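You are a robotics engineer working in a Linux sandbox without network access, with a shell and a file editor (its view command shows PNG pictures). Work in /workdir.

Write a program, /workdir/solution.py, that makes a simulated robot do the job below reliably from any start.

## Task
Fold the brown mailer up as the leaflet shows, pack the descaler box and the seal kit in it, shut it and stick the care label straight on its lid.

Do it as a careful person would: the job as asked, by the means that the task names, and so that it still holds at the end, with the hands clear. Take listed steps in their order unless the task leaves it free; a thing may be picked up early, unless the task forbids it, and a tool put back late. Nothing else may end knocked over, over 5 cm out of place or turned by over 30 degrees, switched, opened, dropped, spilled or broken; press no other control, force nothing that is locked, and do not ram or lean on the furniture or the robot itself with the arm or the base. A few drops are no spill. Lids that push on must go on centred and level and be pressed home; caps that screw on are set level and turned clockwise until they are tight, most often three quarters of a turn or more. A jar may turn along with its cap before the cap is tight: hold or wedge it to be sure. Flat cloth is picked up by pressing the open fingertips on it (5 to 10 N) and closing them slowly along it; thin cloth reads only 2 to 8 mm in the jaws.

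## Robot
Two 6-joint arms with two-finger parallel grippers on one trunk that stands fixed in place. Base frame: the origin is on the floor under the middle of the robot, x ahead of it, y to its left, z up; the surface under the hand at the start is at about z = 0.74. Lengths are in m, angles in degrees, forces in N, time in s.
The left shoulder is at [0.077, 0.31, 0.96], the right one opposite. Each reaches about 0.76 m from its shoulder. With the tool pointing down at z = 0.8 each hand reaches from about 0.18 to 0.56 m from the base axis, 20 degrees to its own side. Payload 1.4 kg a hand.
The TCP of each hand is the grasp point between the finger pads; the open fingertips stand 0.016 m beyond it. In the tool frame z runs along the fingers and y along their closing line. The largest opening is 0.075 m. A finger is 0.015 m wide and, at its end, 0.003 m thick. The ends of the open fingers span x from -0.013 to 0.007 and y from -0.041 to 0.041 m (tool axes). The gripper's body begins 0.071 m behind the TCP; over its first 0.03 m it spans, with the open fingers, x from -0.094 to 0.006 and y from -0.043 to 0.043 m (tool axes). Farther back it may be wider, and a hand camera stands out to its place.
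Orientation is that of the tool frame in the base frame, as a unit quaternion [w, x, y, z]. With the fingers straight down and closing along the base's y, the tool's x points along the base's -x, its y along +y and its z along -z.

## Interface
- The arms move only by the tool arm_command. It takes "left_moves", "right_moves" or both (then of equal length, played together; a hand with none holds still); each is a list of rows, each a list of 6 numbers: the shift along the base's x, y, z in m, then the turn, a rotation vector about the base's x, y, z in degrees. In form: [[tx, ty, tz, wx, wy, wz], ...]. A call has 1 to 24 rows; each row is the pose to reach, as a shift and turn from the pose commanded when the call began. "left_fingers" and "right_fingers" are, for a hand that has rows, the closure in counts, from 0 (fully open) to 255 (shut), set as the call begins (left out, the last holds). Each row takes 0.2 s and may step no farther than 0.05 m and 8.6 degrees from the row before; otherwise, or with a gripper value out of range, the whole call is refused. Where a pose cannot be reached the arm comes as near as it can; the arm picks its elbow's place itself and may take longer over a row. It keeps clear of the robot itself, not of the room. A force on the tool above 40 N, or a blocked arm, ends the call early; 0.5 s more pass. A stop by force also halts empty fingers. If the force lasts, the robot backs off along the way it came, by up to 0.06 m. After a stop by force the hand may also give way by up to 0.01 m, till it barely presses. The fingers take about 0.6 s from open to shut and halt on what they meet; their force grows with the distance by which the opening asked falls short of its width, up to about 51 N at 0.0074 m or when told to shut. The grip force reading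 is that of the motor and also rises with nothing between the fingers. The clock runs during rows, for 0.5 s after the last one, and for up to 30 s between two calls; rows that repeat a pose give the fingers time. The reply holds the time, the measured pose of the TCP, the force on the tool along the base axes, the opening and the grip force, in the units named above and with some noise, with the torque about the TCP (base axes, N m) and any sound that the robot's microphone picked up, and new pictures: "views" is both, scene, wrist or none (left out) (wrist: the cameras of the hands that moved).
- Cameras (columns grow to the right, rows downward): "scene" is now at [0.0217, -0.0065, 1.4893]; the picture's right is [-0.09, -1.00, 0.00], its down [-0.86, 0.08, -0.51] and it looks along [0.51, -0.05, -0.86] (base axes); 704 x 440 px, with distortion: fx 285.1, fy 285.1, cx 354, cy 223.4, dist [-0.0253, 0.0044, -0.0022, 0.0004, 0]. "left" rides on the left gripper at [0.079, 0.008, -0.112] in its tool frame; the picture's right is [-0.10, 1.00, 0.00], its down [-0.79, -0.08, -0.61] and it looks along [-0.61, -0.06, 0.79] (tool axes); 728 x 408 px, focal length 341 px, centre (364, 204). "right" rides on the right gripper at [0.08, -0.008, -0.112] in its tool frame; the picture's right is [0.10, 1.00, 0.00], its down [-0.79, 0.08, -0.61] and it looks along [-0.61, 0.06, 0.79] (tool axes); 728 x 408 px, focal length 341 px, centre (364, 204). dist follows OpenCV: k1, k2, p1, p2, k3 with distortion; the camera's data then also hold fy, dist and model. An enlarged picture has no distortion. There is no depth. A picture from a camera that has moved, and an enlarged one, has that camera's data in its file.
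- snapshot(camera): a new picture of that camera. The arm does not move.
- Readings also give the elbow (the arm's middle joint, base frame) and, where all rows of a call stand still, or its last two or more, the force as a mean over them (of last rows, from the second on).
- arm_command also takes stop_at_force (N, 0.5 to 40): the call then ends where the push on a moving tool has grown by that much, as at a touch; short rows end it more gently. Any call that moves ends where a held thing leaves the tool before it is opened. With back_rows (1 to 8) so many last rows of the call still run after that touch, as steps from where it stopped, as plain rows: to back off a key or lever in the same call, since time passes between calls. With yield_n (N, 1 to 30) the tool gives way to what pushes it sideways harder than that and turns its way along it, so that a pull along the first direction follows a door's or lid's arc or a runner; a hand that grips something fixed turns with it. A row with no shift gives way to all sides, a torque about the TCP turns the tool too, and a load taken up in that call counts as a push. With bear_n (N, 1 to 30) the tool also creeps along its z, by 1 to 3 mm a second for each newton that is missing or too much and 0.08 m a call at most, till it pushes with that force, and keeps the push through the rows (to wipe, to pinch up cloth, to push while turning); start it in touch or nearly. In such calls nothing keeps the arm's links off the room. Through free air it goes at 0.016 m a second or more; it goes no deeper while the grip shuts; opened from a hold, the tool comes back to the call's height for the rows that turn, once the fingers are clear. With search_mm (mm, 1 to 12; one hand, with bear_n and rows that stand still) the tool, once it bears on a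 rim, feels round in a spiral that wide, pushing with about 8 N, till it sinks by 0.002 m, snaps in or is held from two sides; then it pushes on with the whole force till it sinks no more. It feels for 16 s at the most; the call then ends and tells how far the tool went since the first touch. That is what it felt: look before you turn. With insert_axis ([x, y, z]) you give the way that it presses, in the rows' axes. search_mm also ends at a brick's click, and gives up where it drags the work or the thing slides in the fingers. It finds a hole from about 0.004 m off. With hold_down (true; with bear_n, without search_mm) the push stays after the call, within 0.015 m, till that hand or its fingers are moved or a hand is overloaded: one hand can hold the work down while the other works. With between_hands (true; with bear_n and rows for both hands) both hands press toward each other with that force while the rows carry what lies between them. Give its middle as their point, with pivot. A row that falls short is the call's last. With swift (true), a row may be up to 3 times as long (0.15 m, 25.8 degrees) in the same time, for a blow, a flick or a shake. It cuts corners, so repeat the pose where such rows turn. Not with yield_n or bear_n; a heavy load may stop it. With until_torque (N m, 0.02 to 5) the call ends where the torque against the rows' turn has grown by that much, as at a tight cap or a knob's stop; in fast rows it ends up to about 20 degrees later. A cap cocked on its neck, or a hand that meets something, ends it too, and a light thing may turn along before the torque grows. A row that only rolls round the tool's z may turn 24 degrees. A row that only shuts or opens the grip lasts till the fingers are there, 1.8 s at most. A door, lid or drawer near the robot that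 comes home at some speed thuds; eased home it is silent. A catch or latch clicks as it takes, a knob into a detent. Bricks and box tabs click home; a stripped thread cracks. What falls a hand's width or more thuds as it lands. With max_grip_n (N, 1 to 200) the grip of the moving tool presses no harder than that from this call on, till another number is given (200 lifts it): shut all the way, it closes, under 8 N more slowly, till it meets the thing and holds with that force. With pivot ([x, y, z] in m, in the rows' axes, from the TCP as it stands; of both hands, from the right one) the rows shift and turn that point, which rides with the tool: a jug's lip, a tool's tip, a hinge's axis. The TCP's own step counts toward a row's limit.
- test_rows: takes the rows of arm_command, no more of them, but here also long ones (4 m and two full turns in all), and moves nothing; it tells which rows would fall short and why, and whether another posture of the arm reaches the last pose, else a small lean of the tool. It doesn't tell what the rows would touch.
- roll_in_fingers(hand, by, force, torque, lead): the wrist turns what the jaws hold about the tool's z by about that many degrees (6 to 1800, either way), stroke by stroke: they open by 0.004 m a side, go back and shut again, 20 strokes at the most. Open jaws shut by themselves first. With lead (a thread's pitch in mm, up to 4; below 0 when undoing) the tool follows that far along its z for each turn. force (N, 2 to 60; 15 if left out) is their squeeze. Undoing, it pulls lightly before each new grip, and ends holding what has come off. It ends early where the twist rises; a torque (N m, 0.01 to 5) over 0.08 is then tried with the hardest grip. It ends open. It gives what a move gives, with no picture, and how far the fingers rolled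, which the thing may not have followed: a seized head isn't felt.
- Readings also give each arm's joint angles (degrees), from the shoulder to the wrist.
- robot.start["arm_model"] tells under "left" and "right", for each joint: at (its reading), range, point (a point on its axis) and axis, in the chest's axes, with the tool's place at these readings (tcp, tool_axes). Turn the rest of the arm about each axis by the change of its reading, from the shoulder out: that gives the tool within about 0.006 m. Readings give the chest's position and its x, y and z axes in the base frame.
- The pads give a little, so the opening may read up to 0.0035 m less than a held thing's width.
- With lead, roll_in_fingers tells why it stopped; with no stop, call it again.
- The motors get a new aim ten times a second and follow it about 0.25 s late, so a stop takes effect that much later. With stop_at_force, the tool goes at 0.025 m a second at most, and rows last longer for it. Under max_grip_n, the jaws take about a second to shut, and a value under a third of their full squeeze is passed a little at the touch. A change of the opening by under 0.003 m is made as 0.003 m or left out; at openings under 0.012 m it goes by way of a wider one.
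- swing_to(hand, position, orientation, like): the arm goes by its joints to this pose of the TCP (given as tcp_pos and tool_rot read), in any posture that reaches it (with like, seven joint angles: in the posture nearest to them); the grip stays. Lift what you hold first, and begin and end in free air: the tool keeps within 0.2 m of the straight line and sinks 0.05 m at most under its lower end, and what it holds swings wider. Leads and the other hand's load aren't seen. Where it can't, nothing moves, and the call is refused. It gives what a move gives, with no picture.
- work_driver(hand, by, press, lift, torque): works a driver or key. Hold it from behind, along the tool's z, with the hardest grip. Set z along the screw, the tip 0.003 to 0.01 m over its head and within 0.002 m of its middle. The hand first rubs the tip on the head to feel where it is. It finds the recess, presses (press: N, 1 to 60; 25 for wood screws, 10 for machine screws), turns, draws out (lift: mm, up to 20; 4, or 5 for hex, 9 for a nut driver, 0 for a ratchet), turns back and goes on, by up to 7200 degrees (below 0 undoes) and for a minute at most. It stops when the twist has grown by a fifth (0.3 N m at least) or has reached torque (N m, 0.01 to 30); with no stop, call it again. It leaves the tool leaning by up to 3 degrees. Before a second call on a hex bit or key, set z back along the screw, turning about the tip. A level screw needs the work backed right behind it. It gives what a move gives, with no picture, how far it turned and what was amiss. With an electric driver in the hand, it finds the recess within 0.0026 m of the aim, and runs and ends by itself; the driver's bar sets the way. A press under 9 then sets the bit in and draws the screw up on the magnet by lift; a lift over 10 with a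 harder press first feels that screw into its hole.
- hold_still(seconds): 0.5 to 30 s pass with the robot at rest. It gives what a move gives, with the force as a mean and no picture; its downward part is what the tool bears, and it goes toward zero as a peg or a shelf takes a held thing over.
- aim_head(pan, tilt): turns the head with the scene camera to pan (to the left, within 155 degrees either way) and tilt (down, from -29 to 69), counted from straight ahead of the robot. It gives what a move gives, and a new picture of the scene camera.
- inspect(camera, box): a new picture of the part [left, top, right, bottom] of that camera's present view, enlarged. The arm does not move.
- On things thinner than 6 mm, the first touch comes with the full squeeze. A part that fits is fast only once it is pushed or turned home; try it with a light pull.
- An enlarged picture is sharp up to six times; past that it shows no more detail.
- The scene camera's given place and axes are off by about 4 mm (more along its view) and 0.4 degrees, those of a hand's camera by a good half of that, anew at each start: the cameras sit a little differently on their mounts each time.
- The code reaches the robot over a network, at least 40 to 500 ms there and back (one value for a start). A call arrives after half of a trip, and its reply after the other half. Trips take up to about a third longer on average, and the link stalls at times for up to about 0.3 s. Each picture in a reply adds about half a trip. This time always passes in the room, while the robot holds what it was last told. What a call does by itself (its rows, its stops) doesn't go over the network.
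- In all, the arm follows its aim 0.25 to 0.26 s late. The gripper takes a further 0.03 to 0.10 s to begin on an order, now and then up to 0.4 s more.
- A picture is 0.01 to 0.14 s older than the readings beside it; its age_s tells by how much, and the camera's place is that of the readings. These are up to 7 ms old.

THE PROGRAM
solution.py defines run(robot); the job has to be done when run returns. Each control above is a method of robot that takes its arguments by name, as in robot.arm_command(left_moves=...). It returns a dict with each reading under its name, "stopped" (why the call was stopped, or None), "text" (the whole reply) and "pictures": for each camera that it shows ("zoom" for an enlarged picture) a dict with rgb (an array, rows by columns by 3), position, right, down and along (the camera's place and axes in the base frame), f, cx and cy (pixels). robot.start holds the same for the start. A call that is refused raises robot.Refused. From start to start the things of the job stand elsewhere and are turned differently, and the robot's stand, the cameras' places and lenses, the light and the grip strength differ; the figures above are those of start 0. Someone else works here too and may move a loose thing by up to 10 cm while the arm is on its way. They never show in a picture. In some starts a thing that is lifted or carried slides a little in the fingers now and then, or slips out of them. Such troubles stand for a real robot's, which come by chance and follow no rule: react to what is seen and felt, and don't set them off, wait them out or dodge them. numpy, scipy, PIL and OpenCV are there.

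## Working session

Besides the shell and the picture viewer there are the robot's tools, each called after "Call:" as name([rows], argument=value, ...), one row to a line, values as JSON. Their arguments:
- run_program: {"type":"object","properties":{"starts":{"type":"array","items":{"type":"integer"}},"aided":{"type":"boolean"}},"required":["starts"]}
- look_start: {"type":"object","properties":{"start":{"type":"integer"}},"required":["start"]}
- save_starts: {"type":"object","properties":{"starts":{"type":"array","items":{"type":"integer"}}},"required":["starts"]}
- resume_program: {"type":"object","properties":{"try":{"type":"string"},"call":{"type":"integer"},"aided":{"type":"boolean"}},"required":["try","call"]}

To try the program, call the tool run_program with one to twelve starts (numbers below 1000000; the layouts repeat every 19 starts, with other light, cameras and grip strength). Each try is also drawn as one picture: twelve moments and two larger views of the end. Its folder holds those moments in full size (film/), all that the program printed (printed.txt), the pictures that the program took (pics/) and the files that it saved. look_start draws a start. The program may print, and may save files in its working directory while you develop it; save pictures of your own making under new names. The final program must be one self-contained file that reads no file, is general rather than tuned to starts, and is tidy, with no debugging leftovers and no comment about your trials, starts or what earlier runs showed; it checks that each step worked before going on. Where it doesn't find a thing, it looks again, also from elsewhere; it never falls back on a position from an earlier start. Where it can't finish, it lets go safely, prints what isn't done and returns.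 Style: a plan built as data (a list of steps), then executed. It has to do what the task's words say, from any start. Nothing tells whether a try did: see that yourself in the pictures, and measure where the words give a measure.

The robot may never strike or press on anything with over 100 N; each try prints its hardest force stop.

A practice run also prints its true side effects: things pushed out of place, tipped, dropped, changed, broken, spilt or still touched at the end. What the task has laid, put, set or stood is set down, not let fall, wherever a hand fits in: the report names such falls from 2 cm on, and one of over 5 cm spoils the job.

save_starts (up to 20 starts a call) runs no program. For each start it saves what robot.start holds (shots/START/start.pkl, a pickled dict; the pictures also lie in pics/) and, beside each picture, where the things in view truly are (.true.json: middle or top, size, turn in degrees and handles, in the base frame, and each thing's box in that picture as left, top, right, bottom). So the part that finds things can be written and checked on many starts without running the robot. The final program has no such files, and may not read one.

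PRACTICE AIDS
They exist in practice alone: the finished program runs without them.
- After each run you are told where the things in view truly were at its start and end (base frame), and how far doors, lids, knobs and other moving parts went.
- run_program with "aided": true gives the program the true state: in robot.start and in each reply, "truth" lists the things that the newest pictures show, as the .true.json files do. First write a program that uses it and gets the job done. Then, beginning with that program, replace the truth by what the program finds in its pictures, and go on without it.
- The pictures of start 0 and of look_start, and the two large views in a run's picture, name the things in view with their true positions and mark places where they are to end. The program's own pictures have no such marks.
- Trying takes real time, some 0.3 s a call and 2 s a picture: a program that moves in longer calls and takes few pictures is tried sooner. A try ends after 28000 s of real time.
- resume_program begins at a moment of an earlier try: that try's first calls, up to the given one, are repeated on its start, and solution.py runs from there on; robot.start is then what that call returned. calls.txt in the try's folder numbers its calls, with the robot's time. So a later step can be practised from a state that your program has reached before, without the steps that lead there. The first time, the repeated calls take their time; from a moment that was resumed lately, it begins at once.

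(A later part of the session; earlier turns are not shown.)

View /workdir/scratch/v1.png

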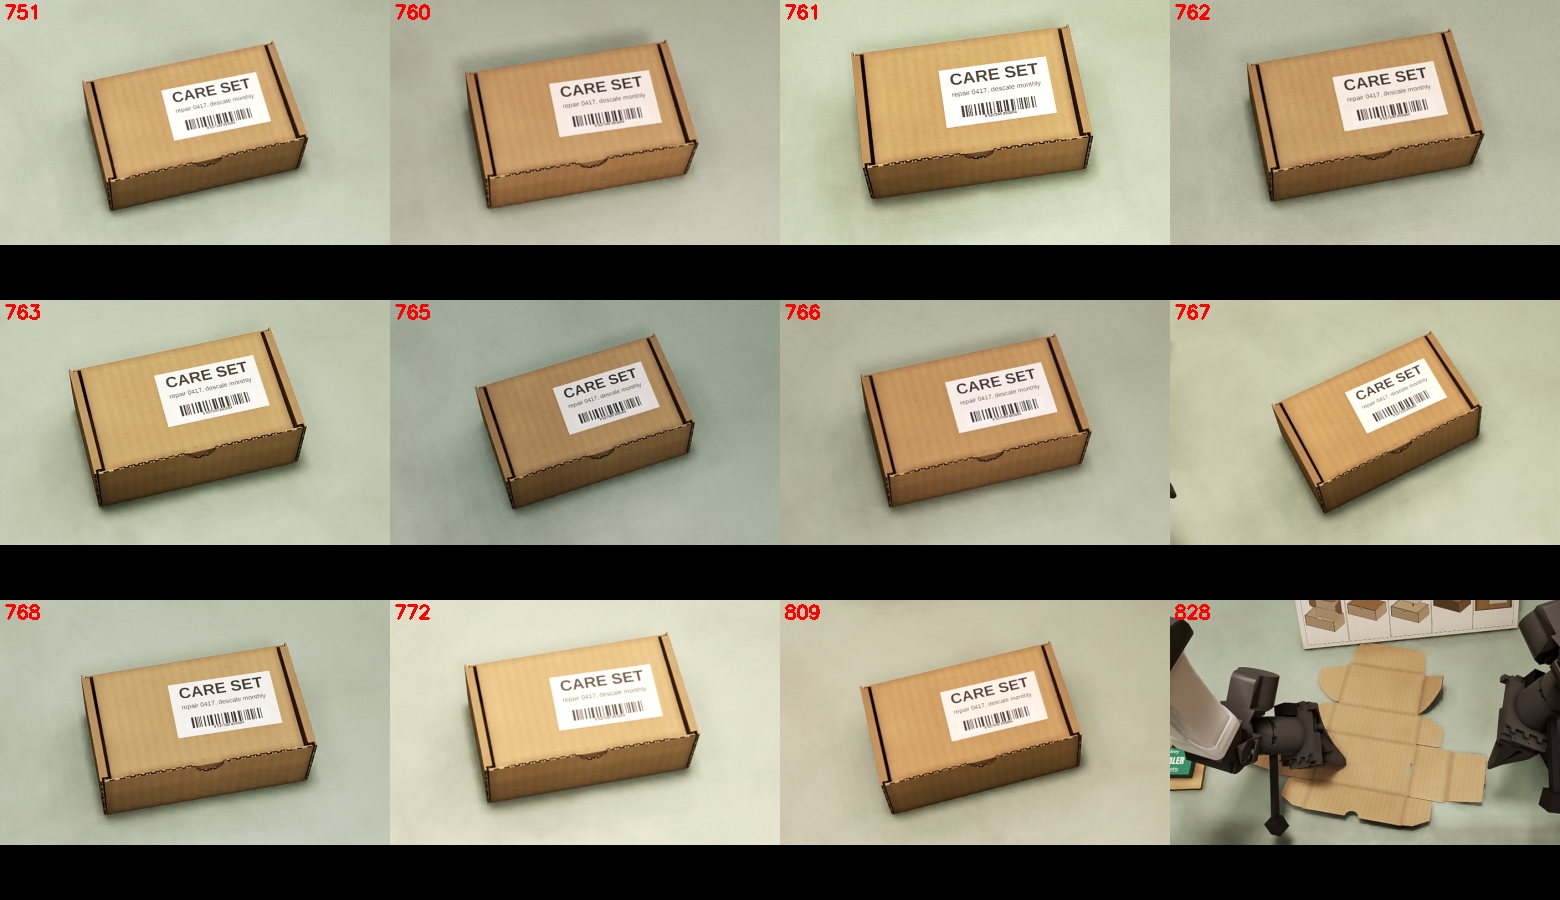

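View /workdir/runs/137_start828/film.png

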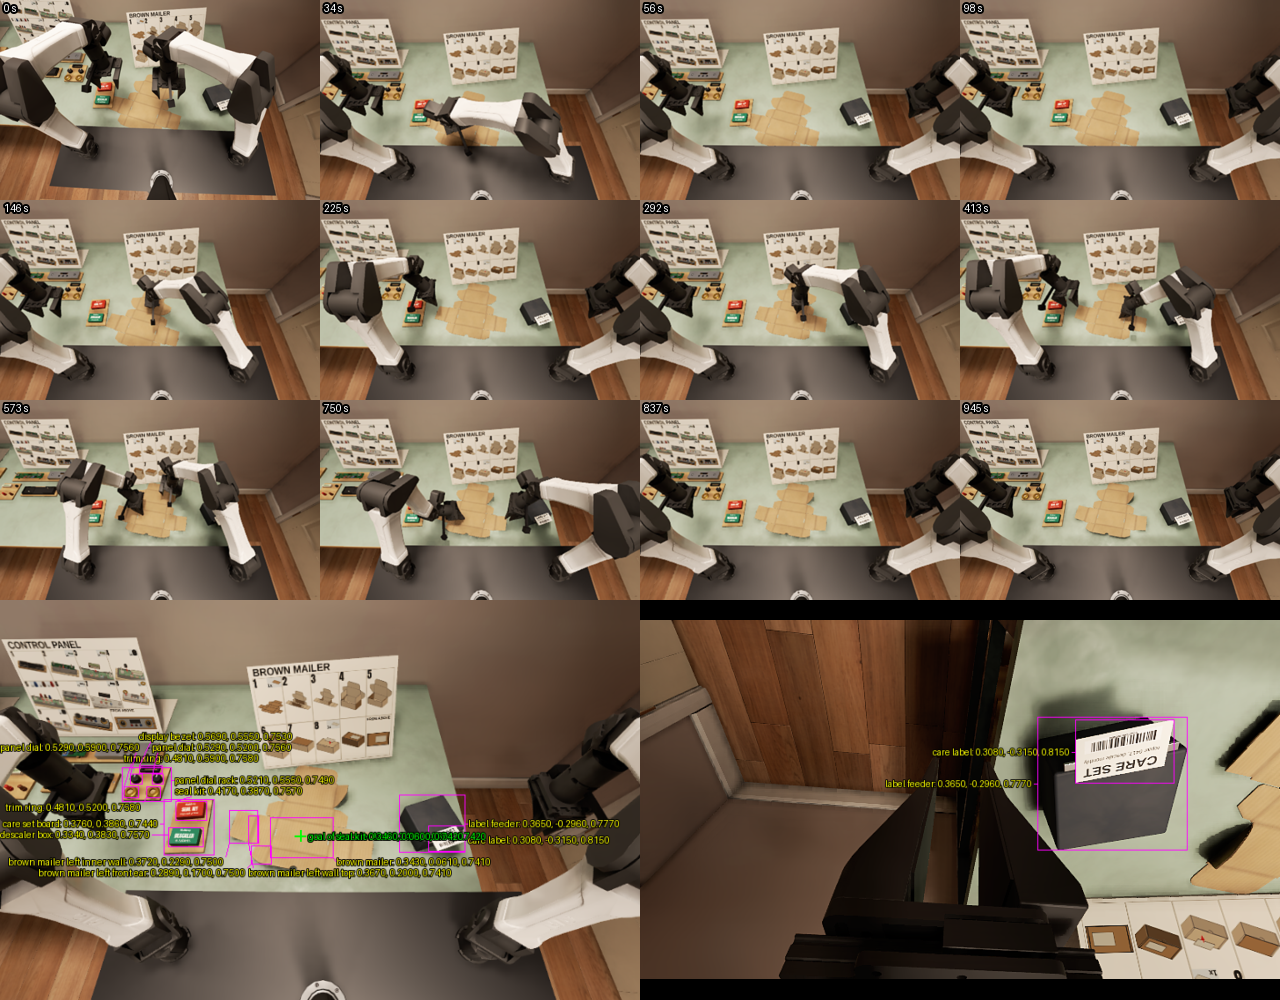

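```bash
cd /workdir; cat scratch/t_m.py; ls runs/137_start828/pics | wc -l; ls runs/137_start828/pics | tail -60 | tr '\n' ' '; echo; cat src/f_room.py
```

```text
import sys,glob,cv2,numpy as np
ims=[]
for a in sys.argv[1:]:
    run,ns=a.split(':'); n,s=run.split('.')
    for k in ns.split(','):
        f=glob.glob(f'/workdir/runs/{n}_start{s}/pics/{int(k):03d}_*.png')[0]; im=cv2.imread(f); h,w=im.shape[:2]; sc=min(520/w,330/h); im=cv2.resize(im,None,fx=sc,fy=sc,interpolation=cv2.INTER_AREA)
        c=np.zeros((330,520,3),np.uint8); c[:im.shape[0],:im.shape[1]]=im[:330,:520]; cv2.putText(c,f'{s}:{k}',(4,18),0,.6,(0,0,255),2); ims.append(c)
while len(ims)%3: ims.append(ims[0]*0)
cv2.imwrite('/workdir/scratch/v1.png',np.vstack([np.hstack(ims[i:i+3]) for i in range(0,len(ims),3)]))
150
170_left.json 170_left.png 173_left.json 173_left.png 175_left.json 175_left.png 177_left.json 177_left.png 180_left.json 180_left.png 186_zoom.json 186_zoom.png 193_zoom.json 193_zoom.png 208_zoom.json 208_zoom.png 211_zoom.json 211_zoom.png 215_zoom.json 215_zoom.png 230_zoom.json 230_zoom.png 245_zoom.json 245_zoom.png 261_zoom.json 261_zoom.png 275_zoom.json 275_zoom.png 289_zoom.json 289_zoom.png 293_zoom.json 293_zoom.png 300_zoom.json 300_zoom.png 310_zoom.json 310_zoom.png 321_zoom.json 321_zoom.png 332_zoom.json 332_zoom.png 339_zoom.json 339_zoom.png 349_zoom.json 349_zoom.png 359_zoom.json 359_zoom.png 370_zoom.json 370_zoom.png 380_zoom.json 380_zoom.png 388_zoom.json 388_zoom.png 397_zoom.json 397_zoom.png 408_zoom.json 408_zoom.png 418_zoom.json 418_zoom.png 428_zoom.json 428_zoom.png 
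# ---------------------------------------------------------------- room to work

MAP_X, MAP_Y, CELL = np.arange(100, 900, 4), np.arange(-700, 700, 4), 4
TRUNK_FRONT, TRUNK_TOP, SHOULDER_RADIUS = 172, 105, 60
# Corners of a hand: their x, half their width when the jaws are shut, and how far they lie behind the fingertips.
FINGER = (0, 3, 0), (-20, 6, 16), (-45, 14, 46), (-75, 21, 64), (-94, 21, 72)
BODY = (7, 23, 71), (-94, 43, 80), (-45, 43, 87), (7, 43, 87), (-94, 43, 117), (7, 43, 117), (58, 25, 107), (100, 25, 107), (100, 25, 150)
GRIPPER = FINGERTIP + vec(*[(x, way * half, -back) for way in (1, -1) for x, half, back in FINGER + BODY])
SPREADING = vec(*[way * Y * (corner in FINGER) for way in (1, -1) for corner in FINGER + BODY])
BLANK_RIM = np.vstack([edge_blends([BLANK], 9)[0] @ BLANK, BLANK])
LID_UP_RIM = BLANK_RIM[BLANK_RIM[:, 1] < 50]
TRAY_RIM = grid(np.linspace(-81, 81, 7), [-47, 47], [0])
Poses = namedtuple("Poses", "tcp tool force point")
Stage = namedtuple("Stage", "rim poses")


def signed_distance(mask):
    """Distance to a region of the map, below zero inside it."""
    return CELL * (distance_transform_edt(~mask) - distance_transform_edt(mask))


def strain(margins):
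    """Grows steeply as margins, in mm, run out."""
    margins = np.asarray(margins)
    return np.where(margins > 0, np.exp(-np.abs(margins) / 8), 1 - margins / 4).sum()


def poses_of(moves, side):
    """The waypoints of one hand in these moves."""
    ways = [way for each in moves for way in each.ways.get(side, []) if isinstance(way, Way)]
    at, tool, force, point = map(np.array, zip(*(for_hand(way, side) for way in ways)))
    return Poses(at - apply(tool, point), tool, force, point)


class Room:
    """Where the table ends and where things stand on it."""

    def __init__(self, view, table, mailer, goods, label):
        seen, cells = hues(view, table), grid(MAP_X, MAP_Y, [0])

        def on_map(mask):
            return np.uint8(view.sample(np.float32(mask), view.project(cells)) > .5).reshape(len(MAP_X), len(MAP_Y))

        def near(frame, half_length, half_width):
            return (np.abs(frame.into(cells)[:, :2]) < (half_length, half_width)).all(1).reshape(bare.shape)

        bare = on_map(bare_table(seen))
        top = np.maximum.accumulate(outline(bare)) > 0
        self.to_edge = signed_distance(~top)
        things = (self.to_edge > 8) & (bare == 0) & (cv2.dilate(on_map(cover(view, mailer)), np.ones((3, 3))) == 0)
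        things = cv2.morphologyEx(np.uint8(things), cv2.MORPH_OPEN, np.ones((3, 3))) > 0
        if label:
            things |= near(label, LABEL.length / 2, LABEL.width / 2)
        low = np.any([near(frame, 70, 60) for frame in goods] + [np.zeros_like(things)], 0)
        self.to_board, self.to_tall_things = signed_distance(things & low), signed_distance(things & ~low)
        self.board_shift = np.zeros(3)

    def with_board_shifted(self, shift):
        room = copy(self)
        room.board_shift = shift
        return room

    @staticmethod
    def read(distances, points):
        cells = (points[..., :2] - (MAP_X[0], MAP_Y[0])) / CELL
        return map_coordinates(distances, np.moveaxis(cells, -1, 0), order=1, mode="nearest")

    def to_things(self, points):
        return np.minimum(self.read(self.to_tall_things, points), self.read(self.to_board, points - self.board_shift))

    def on_table(self, points):
        return self.read(self.to_edge, points) > 3

    def hand_margins(self, arm, poses, frame):
        """What these poses leave to the joints' limits, the trunk, low things and tall things."""
        tcp, tool = frame.out(poses.tcp), frame.axes @ poses.tool
        joints = arm.joints_for(tcp, tool)
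        # The robot keeps clear of its trunk by where the hand is sent to, so the first newtons of each push have to fit in.
        force = poses.force * FULL_PUSH / np.maximum(np.linalg.norm(poses.force, axis=1, keepdims=True), FULL_PUSH)
        sent = arm.forward(joints + arm.give(joints, force @ frame.axes.T, poses.point))
        corners = GRIPPER + SPREADING * np.abs(poses.point[:, 1, None, None])
        body, read_body = (at[:, None] + corners @ axes.transpose(0, 2, 1) for at, axes in ((tcp, tool), sent))
        read_body = np.where(np.isnan(read_body), body, read_body)
        height, from_shoulder = body[..., 2], np.linalg.norm((read_body - arm.base)[..., :2], axis=-1)
        to_trunk = min(np.maximum(read_body[..., 0] - TRUNK_FRONT, read_body[..., 2] - TRUNK_TOP).min(),
                       from_shoulder.min() - SHOULDER_RADIUS) - arm.berth
        return vec(arm.margin(joints).min(),
                   min(to_trunk, 3 * to_trunk - 10),  # The last millimetres count threefold, as the robot will not move without them.
                   np.maximum(self.to_things(body) - 6, height - 30).min(),
                   np.maximum(self.read(self.to_tall_things, body) - 8, height - 80).min())

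    def front_overhang(self, frame):
        """How far the front wall's edge stands out over the table's, where it is lifted."""
        return -self.read(self.to_edge, frame.out([FRONT_FLAP.pad(0, 0).at]))[0]

    def mailer_margins(self, rim, frame):
        overhang = self.front_overhang(frame)
        # The card may get wedged under a leaning thing.
        return vec(min(self.to_things(frame.out(rim)).min() - 8, self.read(self.to_tall_things, frame.out(rim)).min() - 15),
                   self.read(self.to_edge, frame.out(vec((-205, -25, 0), (205, -25, 0), (-80, -46, 0), (80, -46, 0)))).min(),
                   max(-overhang - 6, overhang - 8))

    def hand_strain(self, arms, moves, frame, reaching_for_a_thing=False):
        sides = {side for each in moves for side in each.ways}
        return sum(strain(self.hand_margins(arms[side], poses_of(moves, side), frame)[:2 if reaching_for_a_thing else 4])
                   for side in sides)

    def work_strain(self, arms, stages, frame):
        """The strain of the next stage of the work, and a little of the later ones', for which the mailer can be moved again."""
        strains = [strain(self.mailer_margins(rim, frame)) + sum(strain(self.hand_margins(arms[side], poses[side], frame)) for side in HAND)
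                   for rim, poses in stages]
        return strains[0] + np.log1p(strains[1:]).sum() / 2

    def work_place(self, arms, stages, now):
        """Where the mailer should lie for these stages of the work, and the strain that is left there."""
        def score(pose):
            return -self.work_strain(arms, stages, Frame(*pose)) - now.gap_to(Frame(*pose)) / 500

        seeds = sorted(grid([345, 375, 405], np.arange(-120, 81, 40), [-100, -90, -80]), key=score)[-3:]
        place = Frame(*max((climb(score, seed, (2, 3, 1)) for seed in [now.pose, *seeds]), key=lambda found: found[1])[0])
        return place, self.work_strain(arms, stages, place)

    def edge_to_shove(self, arms, board, blank, stages):
        """The board's edge to push on where the board lies on the blank or crowds these stages of the work, else None."""
        def strain_after(edge):
            shift = -SHOVE * edge.axes @ X
            rim = board.out(grid(np.linspace(-.5, .5, 5) * BOARD.length, np.linspace(-.5, .5, 3) * BOARD.width, [0])) + shift
            return (self.with_board_shifted(shift).work_place(arms, stages, blank)[1] + self.best_shove(arms, edge)[0]
                    + strain([self.read(self.to_tall_things, rim).min(), self.read(self.to_edge, rim).min()]))

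        ways = sorted(ways_off_blank(board, blank), key=lambda way: way[1])
        if ways[0][1] > 9:
            return ways[0][0]
        now = self.work_place(arms, stages, blank)[1]
        strains = {edge: strain_after(edge) for edge, distance in ways if distance < SHOVE and now > 1.8}
        return min((edge for edge in strains if strains[edge] < now - .8), key=strains.get, default=None)

    def best_pin(self, arms, side, blank, force):
        """The way of pressing on the flat blank that leaves a hand the most room; in the frame AHEAD."""
        spots = [spot for spot in blank.out(grid([-110, -35, 35, 110], [0], [0]).tolist() + [(0, 140, 0)]) if self.read(self.to_edge, spot[None]) > 20]
        pins = [pin_down(side, AHEAD.into(spot) * (side, 1, 1), lean, force) for spot in spots for lean in (0, -22)]
        return min(pins, key=lambda moves: self.hand_strain(arms, moves, AHEAD))

    def best_shove(self, arms, edge, height=2, depth=SHOVE):
        shoves = [shove_board(tilt, height, depth) for tilt in (0, 8, -12)]
        return min(((self.hand_strain(arms, moves, edge, True), moves) for moves in shoves), key=lambda each: each[0])

    def slide_path(self, rim, start, goal):
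        """Poses close together along which the mailer slides past the things on the table."""
        first, last = (frame.shifted(*BLANK_MIDDLE[:2]).pose for frame in (start, goal))
        shares, knots = np.linspace(0, 1, 25), np.linspace(0, 1, 5)

        def along(vias, end):
            return np.column_stack([np.interp(shares, knots, column) for column in np.vstack([first, vias.reshape(3, 3), end]).T])

        def score(vias, end):
            poses = along(vias, end)
            rims = poses[:, None] * (1, 1, 0) + (rim - BLANK_MIDDLE) @ turn(Z, poses[:, 2]).transpose(0, 2, 1)
            strains = [strain([things, edge - 70]) for things, edge in
                       zip(self.to_things(rims).min(1), self.read(self.to_edge, poses))]
            steps = np.linalg.norm(np.diff(poses, axis=0) * (1, 1, 2), axis=1)
            return -steps @ (1 + np.convolve(strains, (1, 1), "valid")) - steps @ steps / 20

        turning = wrap(last[2] - first[2])
        ends = [vec(*last[:2], first[2] + each) for each in (turning, turning - 360 * np.sign(turning)) if abs(each) < 260]
        vias, _, end = max(((*climb(lambda vias: score(vias, end), np.linspace(first, end, 5)[1:4].ravel(), (3, 3, 2) * 3), end)
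                            for end in ends), key=lambda found: found[1])
        return [Frame(*pose).shifted(*-BLANK_MIDDLE[:2]) for pose in along(vias, end)]

    def best_stroke(self, arms, path, flat):
        """The way of dragging the mailer along a path that leaves the hands the most room."""
        def stroke_strain(spots, leans):
            tracks = np.array([frame.out(spots) for frame in path])
            margins = [(tracks[:, 1, 1] - tracks[:, 0, 1]).min() - 150, self.read(self.to_edge, tracks).min() - 10]
            moves = dragging(path, spots, leans, tilt)
            hands = [self.hand_margins(arms[side], poses_of(moves, side), AHEAD) for side in HAND]
            return strain(np.concatenate([margins, *hands])) - sum(leans) / 500 - np.ptp(tracks[len(path) // 2, :, 1]) / 1000

        pairs = ((110, 0), (-110, 0)), ((0, -70), (0, 160)), ((110, -10), (-50, 140)), ((-110, -10), (50, 140))
        pairs, tilt = (pairs, 10) if flat else ([((126, 0), (-126, 0))], 30)
        choices = [(vec((*pair[way], 2.5), (*pair[1 - way], 2.5)), leans) for pair in pairs for way in (0, 1)
                   for leans in ((0, 0), (0, -22), (-22, 0), (-22, -22))]
        return dragging(path, *min(choices, key=lambda choice: stroke_strain(*choice)), tilt)

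    def free_spot(self, arms, mailer, lean):
        """A bare place left of the mailer where goods can be set down and taken again by a hand that leans well over."""
        def spot_strain(spot):
            rim = spot.out(grid([-45, 0, 45], [-45, 0, 45], [0]))
            margins = self.to_things(rim).min(), self.read(self.to_edge, rim).min(), -mailer.into(rim)[:, 0].max() - 130
            return strain(margins) + self.hand_strain(arms, take_goods(LEFT, 0, lean) + take_goods(LEFT, 0, -33), spot)

        return min((Frame(x, y, -90) for x, y in grid(np.arange(280, 560, 20), np.arange(60, 460, 20))), key=spot_strain)

    def label_grip_and_place(self, arms, label, now, tried):
        """The grip on the label, a fresh one if it can be, and the place of the shut mailer that leave the hands the most room."""
        def peel_strain(grip):
            moves = grip.approach(FEEDER.height * Z) + grip.peel(FEEDER.height * Z)
            return self.hand_strain(arms, moves, label, True) + grip.slope / 20 + abs(grip.swing) / 80 + tried.count(grip) / 2

        def best_place(grip):
            moves = grip.lay(LABEL_ON_LID) + press_label(LEFT, LABEL_ON_LID)
            poses = {side: poses_of(moves, side) for side in HAND}

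            def score(pose):
                goal = Frame(*pose)
                rim = goal.out(TRAY_RIM)
                margins = [self.hand_margins(arms[side], poses[side], goal) for side in HAND]
                margins.append([self.to_things(rim).min() - 10, self.read(self.to_edge, rim).min() - 10])
                return -strain(np.concatenate(margins)) - self.hand_strain(arms, carrying(now, goal), now) - now.gap_to(goal) / 500

            pose, top = climb(score, now.pose + (25, 0, 20), (4, 4, 2))
            return top - peel_strain(grip), grip, Frame(*pose)

        grips = [min((LabelGrip(swing, slope) for slope in (16, 22, 28, 34, 40, 46)), key=peel_strain) for swing in (-15, 0, 15, 28)]
        return max(map(best_place, grips), key=lambda found: found[0])[1:]


def board_under(goods):
    """The board, while the goods still lie side by side on it."""
    first, second = (frame.origin for frame in goods)
    return abs(np.linalg.norm(second - first) - BOARD.length / 2) < 20 and Frame(*(first + second)[:2] / 2, heading(second - first))


def ways_off_blank(board, blank):
    """Yields each edge of the board, and how far the board has to be pushed by it to be clear of the blank."""
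    for quarter, (length, width) in enumerate([BOARD[:2], BOARD[1::-1]] * 2):
        edge = board.shifted(0, 0, 90 * quarter).shifted(length / 2, 0)
        rim = edge.into(blank.out(BLANK_RIM))
        yield edge, 7 - rim[np.abs(rim[:, 1]) < width / 2 + 3, 0].min(initial=7)


def dragging(path, spots, leans, tilt):
    """Both hands press on spots of the blank and drag it along a path; in the frame AHEAD."""
    stages = {}
    for side, spot, lean in zip(HAND, spots, leans):
        tool = aim(0, tilt, lean)
        track = np.array([AHEAD.into(frame.out(spot)) for frame in path]) * (side, 1, 1)
        track += (track - track[0]) * (.05 + 3 / max(np.linalg.norm(track[-1] - track[0]), 6))
        steps = np.gradient(track, axis=0)
        pulls = 3 * steps / max(np.linalg.norm(steps, axis=1).mean(), 10 / len(track)) - 4 * Z
        stages[side] = ([Way(track[0] + 90 * Z, tool)], [Way(track[0] + 6 * Z, tool)], [Way(track[0], tool), Way(track[0], tool, -4 * Z)],
                        [Way(at, tool, pull) for at, pull in zip(track, pulls)] + [Way(track[-1], tool, -Z), 30],
                        [Way(track[-1] + (60, 0, 110), aim(0, 22, lean))])
    return [Move({side: stages[side][k] for side in HAND}, 0, step) for k, step in enumerate((25, 25, 3, 8, 25))]
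```

```bash
cd /workdir; cat src/g_job.py | sed -n 1,300p
```

```text
# ---------------------------------------------------------------- the job

TRIES = 3
PARKED = Way((470, 270, 190), aim())
TABLE_AREA = grid([190, 780], [-560, 560], [0])
HEAD_AIMS = (0, 60), (-15, 55), (15, 55), (0, 68)
PINKNESS = {"descaler box": -1, "seal kit": 1}
# Postures from which a hand camera looks at the blank: yaw, tilt, lean and the camera's height.
VIEWS = ((0, 15, -10, 240), (60, 35, 5, 220), (20, 0, -25, 200), (100, 10, -25, 210), (-30, 30, 0, 210),
         (130, 25, 10, 220), (80, -15, 0, 210), (30, -10, 15, 220), (0, 40, -20, 190), (90, 35, -15, 200),
         (-40, 15, -20, 200), (45, 20, -30, 200))


Holder = namedtuple("Holder", "side hold frame")
Grasp = namedtuple("Grasp", "frame bottom lean")


class Job:
    def __init__(self, robot):
        self.rig = Rig(robot)
        self.head = self.scene = self.table = self.room = self.board = self.frame = self.holder = self.stages = self.placed = None
        self.scene_error, self.angles, self.locked, self.label_grips = np.zeros(6), {}, set(), []

    def attempt(self, step):
        """Does a step, and after trouble begins it afresh."""
        for failures in range(TRIES):
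            try:
                if failures:
                    self.begin_afresh()
                return step.action(self, *step.arguments)
            except Trouble as trouble:
                if failures == TRIES - 1:
                    raise
                print(f"Trying again to {step.task}, as {trouble}.")

    def begin_afresh(self):
        self.back_off()
        if self.angles:
            self.look()
            self.slide(self.stages)
            self.take_places()
        else:
            self.survey()

    def back_off(self):
        """The working hands let go and draw back along their fingers, then a holding hand rises, and both are parked."""
        for side in HAND:
            tcp, tool, _ = self.rig.state(side, AHEAD)
            here, back = (Way(*for_hand(Way(tcp + tool @ (FINGERTIP - distance * Z), tool), side)[:2]) for distance in (0, 60))
            if here.at[2] < 190 and not (self.holder and self.holder.side == side):
                with suppress(Trouble):
                    self.rig.play([move(side, [here], min(self.rig.opening(side) + 22, OPEN), wait=2, grip=200)], AHEAD)
                    self.rig.play([move(side, [back], step=10)], AHEAD)
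        self.holder = None
        self.park()

    # Looking

    def zoom(self, points):
        pixels, size = self.scene.project(points), self.scene.rgb.shape[1::-1]
        box = np.clip([pixels.min(0) - 6, pixels.max(0) + 6], 0, size).astype(int).ravel().tolist()
        return View.of(self.rig.call("inspect", camera="scene", box=box)["pictures"]["zoom"]).moved(self.scene_error)

    def close_up(self, frame, *angle_sets):
        corners = np.vstack([face for angles in angle_sets for face in mailer_faces(frame, angles)])
        return self.zoom(np.vstack([corners + shift for shift in grid([-15, 15], [-15, 15], [0])]))

    def park(self, *sides):
        for side in sides or HAND:
            tcp, tool, _ = self.rig.state(side, AHEAD)
            if tcp[2] < 125:
                with suppress(OutOfReach):
                    self.rig.play([move(side, [(tcp + tool @ FINGERTIP)[2], 110])], AHEAD)
            self.rig.travel(side, PARKED, AHEAD)

    def in_the_way(self):
        """Balls that stand for what may hide the card: the arms, and the label once the lid is shut."""
        balls = [ball for side in HAND for ball in self.rig.arms[side].balls(self.rig.read_joints(side))]
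        return balls + [(self.frame.out(LABEL_ON_LID + u * X), 34) for u in (-24, 0, 24) if self.angles.get("lid", 0) > 80]

    def look(self, aims=()):
        """Measures where the mailer lies and how the creases stand that were meant to move; seeks it if it has been moved."""
        expected = {**self.angles, **{name: aims[name].usual for name in aims}}
        for _ in range(4):
            before, view = self.frame, self.close_up(self.frame, self.angles, expected)
            setting = self.table, self.room.on_table, self.in_the_way(), before
            self.frame, angles, fill = find_mailer(view, *setting, expected, list(aims), self.locked)
            if fill < .2:
                self.frame = find_moved_mailer(self.zoom(TABLE_AREA), *setting, self.angles)
            elif self.frame.gap_to(before) < 15:
                self.angles = angles
                return
        raise Trouble("the mailer is not to be seen")

    def aim_head(self, pan, tilt):
        if self.head != (pan, tilt):
            self.head = pan, tilt
            self.scene = View.of(self.rig.call("aim_head", pan=pan, tilt=tilt)["pictures"]["scene"])
            self.table = table_hue(self.scene)

    def survey(self):
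        """Finds the blank and everything that stands about it."""
        self.park()
        for head in HEAD_AIMS:
            self.aim_head(*head)
            wide = self.zoom(TABLE_AREA)
            blank = find_blank(wide, self.table)
            if blank.share > .45:
                break
        else:
            raise Trouble("the blank is not to be seen")
        self.frame = blank.frame
        self.map_room(wide)
        self.look()

    def map_room(self, view):
        found = [find_goods_on_table(view, self.table, pinkness) for pinkness in PINKNESS.values()]
        goods, label = [each.frame for each in found if each.share > .42], find_label(view, self.table)
        self.room = Room(view, self.table, mailer_faces(self.frame, self.angles), goods, label.frame if label.share > .6 else None)

    def seek(self, what, find, least_share):
        """Looks over the table for a thing, and again with the head turned where it is not found."""
        home = self.head
        for head in (home, *HEAD_AIMS):
            self.aim_head(*head)
            found = find(self.zoom(TABLE_AREA))
            if found.share > least_share:
                self.aim_head(*home)
                return found.frame
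            self.park()
        raise Trouble(f"the {what} is not to be seen")

    def seek_goods(self, name):
        return self.seek(name, lambda view: find_goods_on_table(view, self.table, PINKNESS[name]), .42)

    def hand_view(self, side):
        return self.rig.arms[side].true_view(self.rig.hand_view(side), self.rig.read_joints(side))

    def true_up_scene_camera(self):
        """The blank's known shape tells how the scene camera is tilted."""
        view = self.close_up(self.frame, {})
        fit = fit_rim(lit_warmth(view), .06, lambda values: (view.moved(values[3:]), mailer_faces(Frame(*values[:3]), {})),
                      np.r_[self.frame.pose, np.zeros(6)], vec(50, 50, 10, 3, 3, 4, .3, .3, .3), (4, 3))
        self.scene_error = fit.values[3:]
        self.survey()

    def calibrate(self, count):
        """Each hand looks at the blank from several sides and touches it, which shows where the hand truly is."""
        for side in HAND:
            arm = self.rig.arms[side]
            for _ in range(3):
                before, learnt = self.frame, (arm.errors, arm.sightings, arm.touches)
                seen = self.sight_blank(side, count)
                if seen >= count / 2:
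                    self.touch_blank(side)
                self.park(side)
                self.look()
                if self.frame.gap_to(before) < 2 and seen >= count / 2:
                    break
                arm.errors, arm.sightings, arm.touches = learnt
                self.survey()
            else:
                raise Trouble(f"the {HAND[side]} hand camera does not show the blank")

    def sight_blank(self, side, count):
        arm, seen = self.rig.arms[side], 0
        middle = AHEAD.into(self.frame.out(BLANK_MIDDLE)) * (side, 1, 1)
        for *posture, height in VIEWS:
            tool = aim(*posture)
            sight_line = tool @ (-.35, 0, .94)
            tip = middle + sight_line * height / sight_line[2] - tool @ (80, 0, -128)
            ways = [Way(tip + shift, tool) for shift in ((0, 0, 0), (30, -25, 0), (60, -50, 0), (0, 30, 0))]
            ways = [way for way in ways if self.room.hand_margins(arm, poses_of([move(side, [way])], side), AHEAD).min() > 8]
            if ways and seen < count:
                self.rig.travel(side, ways[0], AHEAD)
                seen += arm.sight(self.rig.hand_view(side), self.rig.read_joints(side), mailer_faces(self.frame, {}))
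        return seen

    def touch_blank(self, side):
        pin = self.room.best_pin(self.rig.arms, side, self.frame, 7)
        self.rig.go_and_play(pin[:2], AHEAD)
        self.rig.arms[side].touch(self.rig.read_joints(side))
        self.rig.play(pin[2:], AHEAD)

    # Making room

    def shove_board(self, stages):
        """The board with the goods is pushed a little aside where it lies on the blank or crowds the work."""
        arms, height, depth = self.rig.arms, 2, SHOVE
        if self.board_progress()[0] > SHOVE / 2 or not (edge := self.room.edge_to_shove(arms, self.board, self.frame, stages)):
            return
        for _ in range(3):
            pin = self.room.best_pin(arms, RIGHT, self.frame, 15)
            self.rig.go_and_play(pin[:2], AHEAD)
            self.rig.go_and_play(self.room.best_shove(arms, edge, height, depth)[1], edge)
            self.rig.play(pin[2:], AHEAD)
            self.survey()
            gone, to_go = self.board_progress()
            if gone < SHOVE / 2:
                height = 0
            elif to_go > 1 and gone < SHOVE - 5:
                depth += min(to_go + 4, SHOVE - gone)
            else:
                return
        raise Trouble("the board does not give way")

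    def board_progress(self):
        """How far the board has gone from where it first lay, and how far it has yet to go to be clear of the blank."""
        board = board_under([self.seek_goods(name) for name in PINKNESS])
        if not board:
            return np.inf, 0
        self.board = self.board or board
        return np.linalg.norm(board.origin - self.board.origin), min(distance for _, distance in ways_off_blank(board, self.frame))

    def slide(self, stages):
        """Slides the mailer to where the hands have room for the next of these stages."""
        self.stages = stages
        for _ in range(3):
            goal, least = self.room.work_place(self.rig.arms, stages, self.frame)

            def good_enough():
                return self.room.work_strain(self.rig.arms, stages, self.frame) < max(1.15 * least + .25, .8) or self.frame.gap_to(goal) < 5

            if good_enough() or self.rolled_walls() == 1:
                break
            self.release()
            for _ in range(10):
                before = self.frame
                self.slide_toward(goal, stages[0].rim)
                if good_enough() or self.frame.gap_to(before) < 2:
                    break
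            if self.angles:
                self.take_places()
            else:
                self.survey()
        self.placed = self.frame

    def slide_toward(self, goal, rim):
        if self.rolled_walls():
            self.rig.go_and_play(carrying(self.frame, goal, -30), self.frame)
            self.frame = goal
        else:
            path = self.room.slide_path(rim, self.frame, goal)
            path = path[:max(2, sum(self.frame.gap_to(frame) < 70 for frame in path))]
            self.rig.go_and_play(self.room.best_stroke(self.rig.arms, path, not self.angles), AHEAD)
            self.frame = path[-1]
        self.look()

    def take_places(self):
        for side in HAND:
            self.rig.travel(side, resting(), self.frame)

    # Folding

    def hold(self, side, hold):
        """Has one hand hold the mailer down, and sets it anew wherever the mailer has shifted."""
        for outward in (0, 1.5, -1):
            if self.frame.gap_to(self.placed) > 20:
                self.slide(self.stages)
            if (self.holder and self.holder[:2] == (side, hold) and self.frame.gap_to(self.holder.frame) < 4
                    and self.rig.height_over_aim(side) > -hold.give):
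                return
            self.release()
            self.rig.play(hold_down(side, hold._replace(at=hold.at + outward * X)), self.frame)
            self.holder = Holder(side, hold, self.frame)
            self.look()

    def lift_holder(self):
        self.rig.play(let_go(*self.holder[:2]), self.holder.frame)
        self.holder = None

    def release(self):
        if self.holder:
            self.lift_holder()
            self.look()

    def fold(self, side, script, hold, aims):
        """One hand works on the card while the other holds it, till its creases stand within their aims."""
        if script is pry_front and self.room.front_overhang(self.frame) > 0:
            script = lift_overhanging_front
        for _ in range(3):
            self.hold(-side, hold)
            self.rig.play(script(side), self.frame)
            self.look(aims)
            amiss = [name for name, aim in aims.items() if not aim.least <= self.angles[name] <= aim.most]
            if not amiss:
                return
        raise Trouble(f"the {amiss[0]} does not stay where it was folded")

    def roll(self, side):
        """Rolls a side wall over the ears until its tab is heard to click home."""
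        self.hold(-side, IN_TRAY)
        clicks = self.rig.clicks
        self.rig.play(roll_side_wall(side), self.frame)
        if self.rig.opening(side) < 4.2:
            self.rig.play(leave_side_wall(side), self.frame)
            raise Trouble("the jaws have not caught the double wall")
        for grip in (10, 15, 15, 22):
            self.rig.play(drag_side_wall(side, grip), self.frame)
            if self.rig.clicks > clicks:
```

```bash
cd /workdir; python3 scratch/t_m.py 137.828:186,193,208,215,245,275,293,310,332,349,370,380,397,408,418
```

```text
(no output)
```

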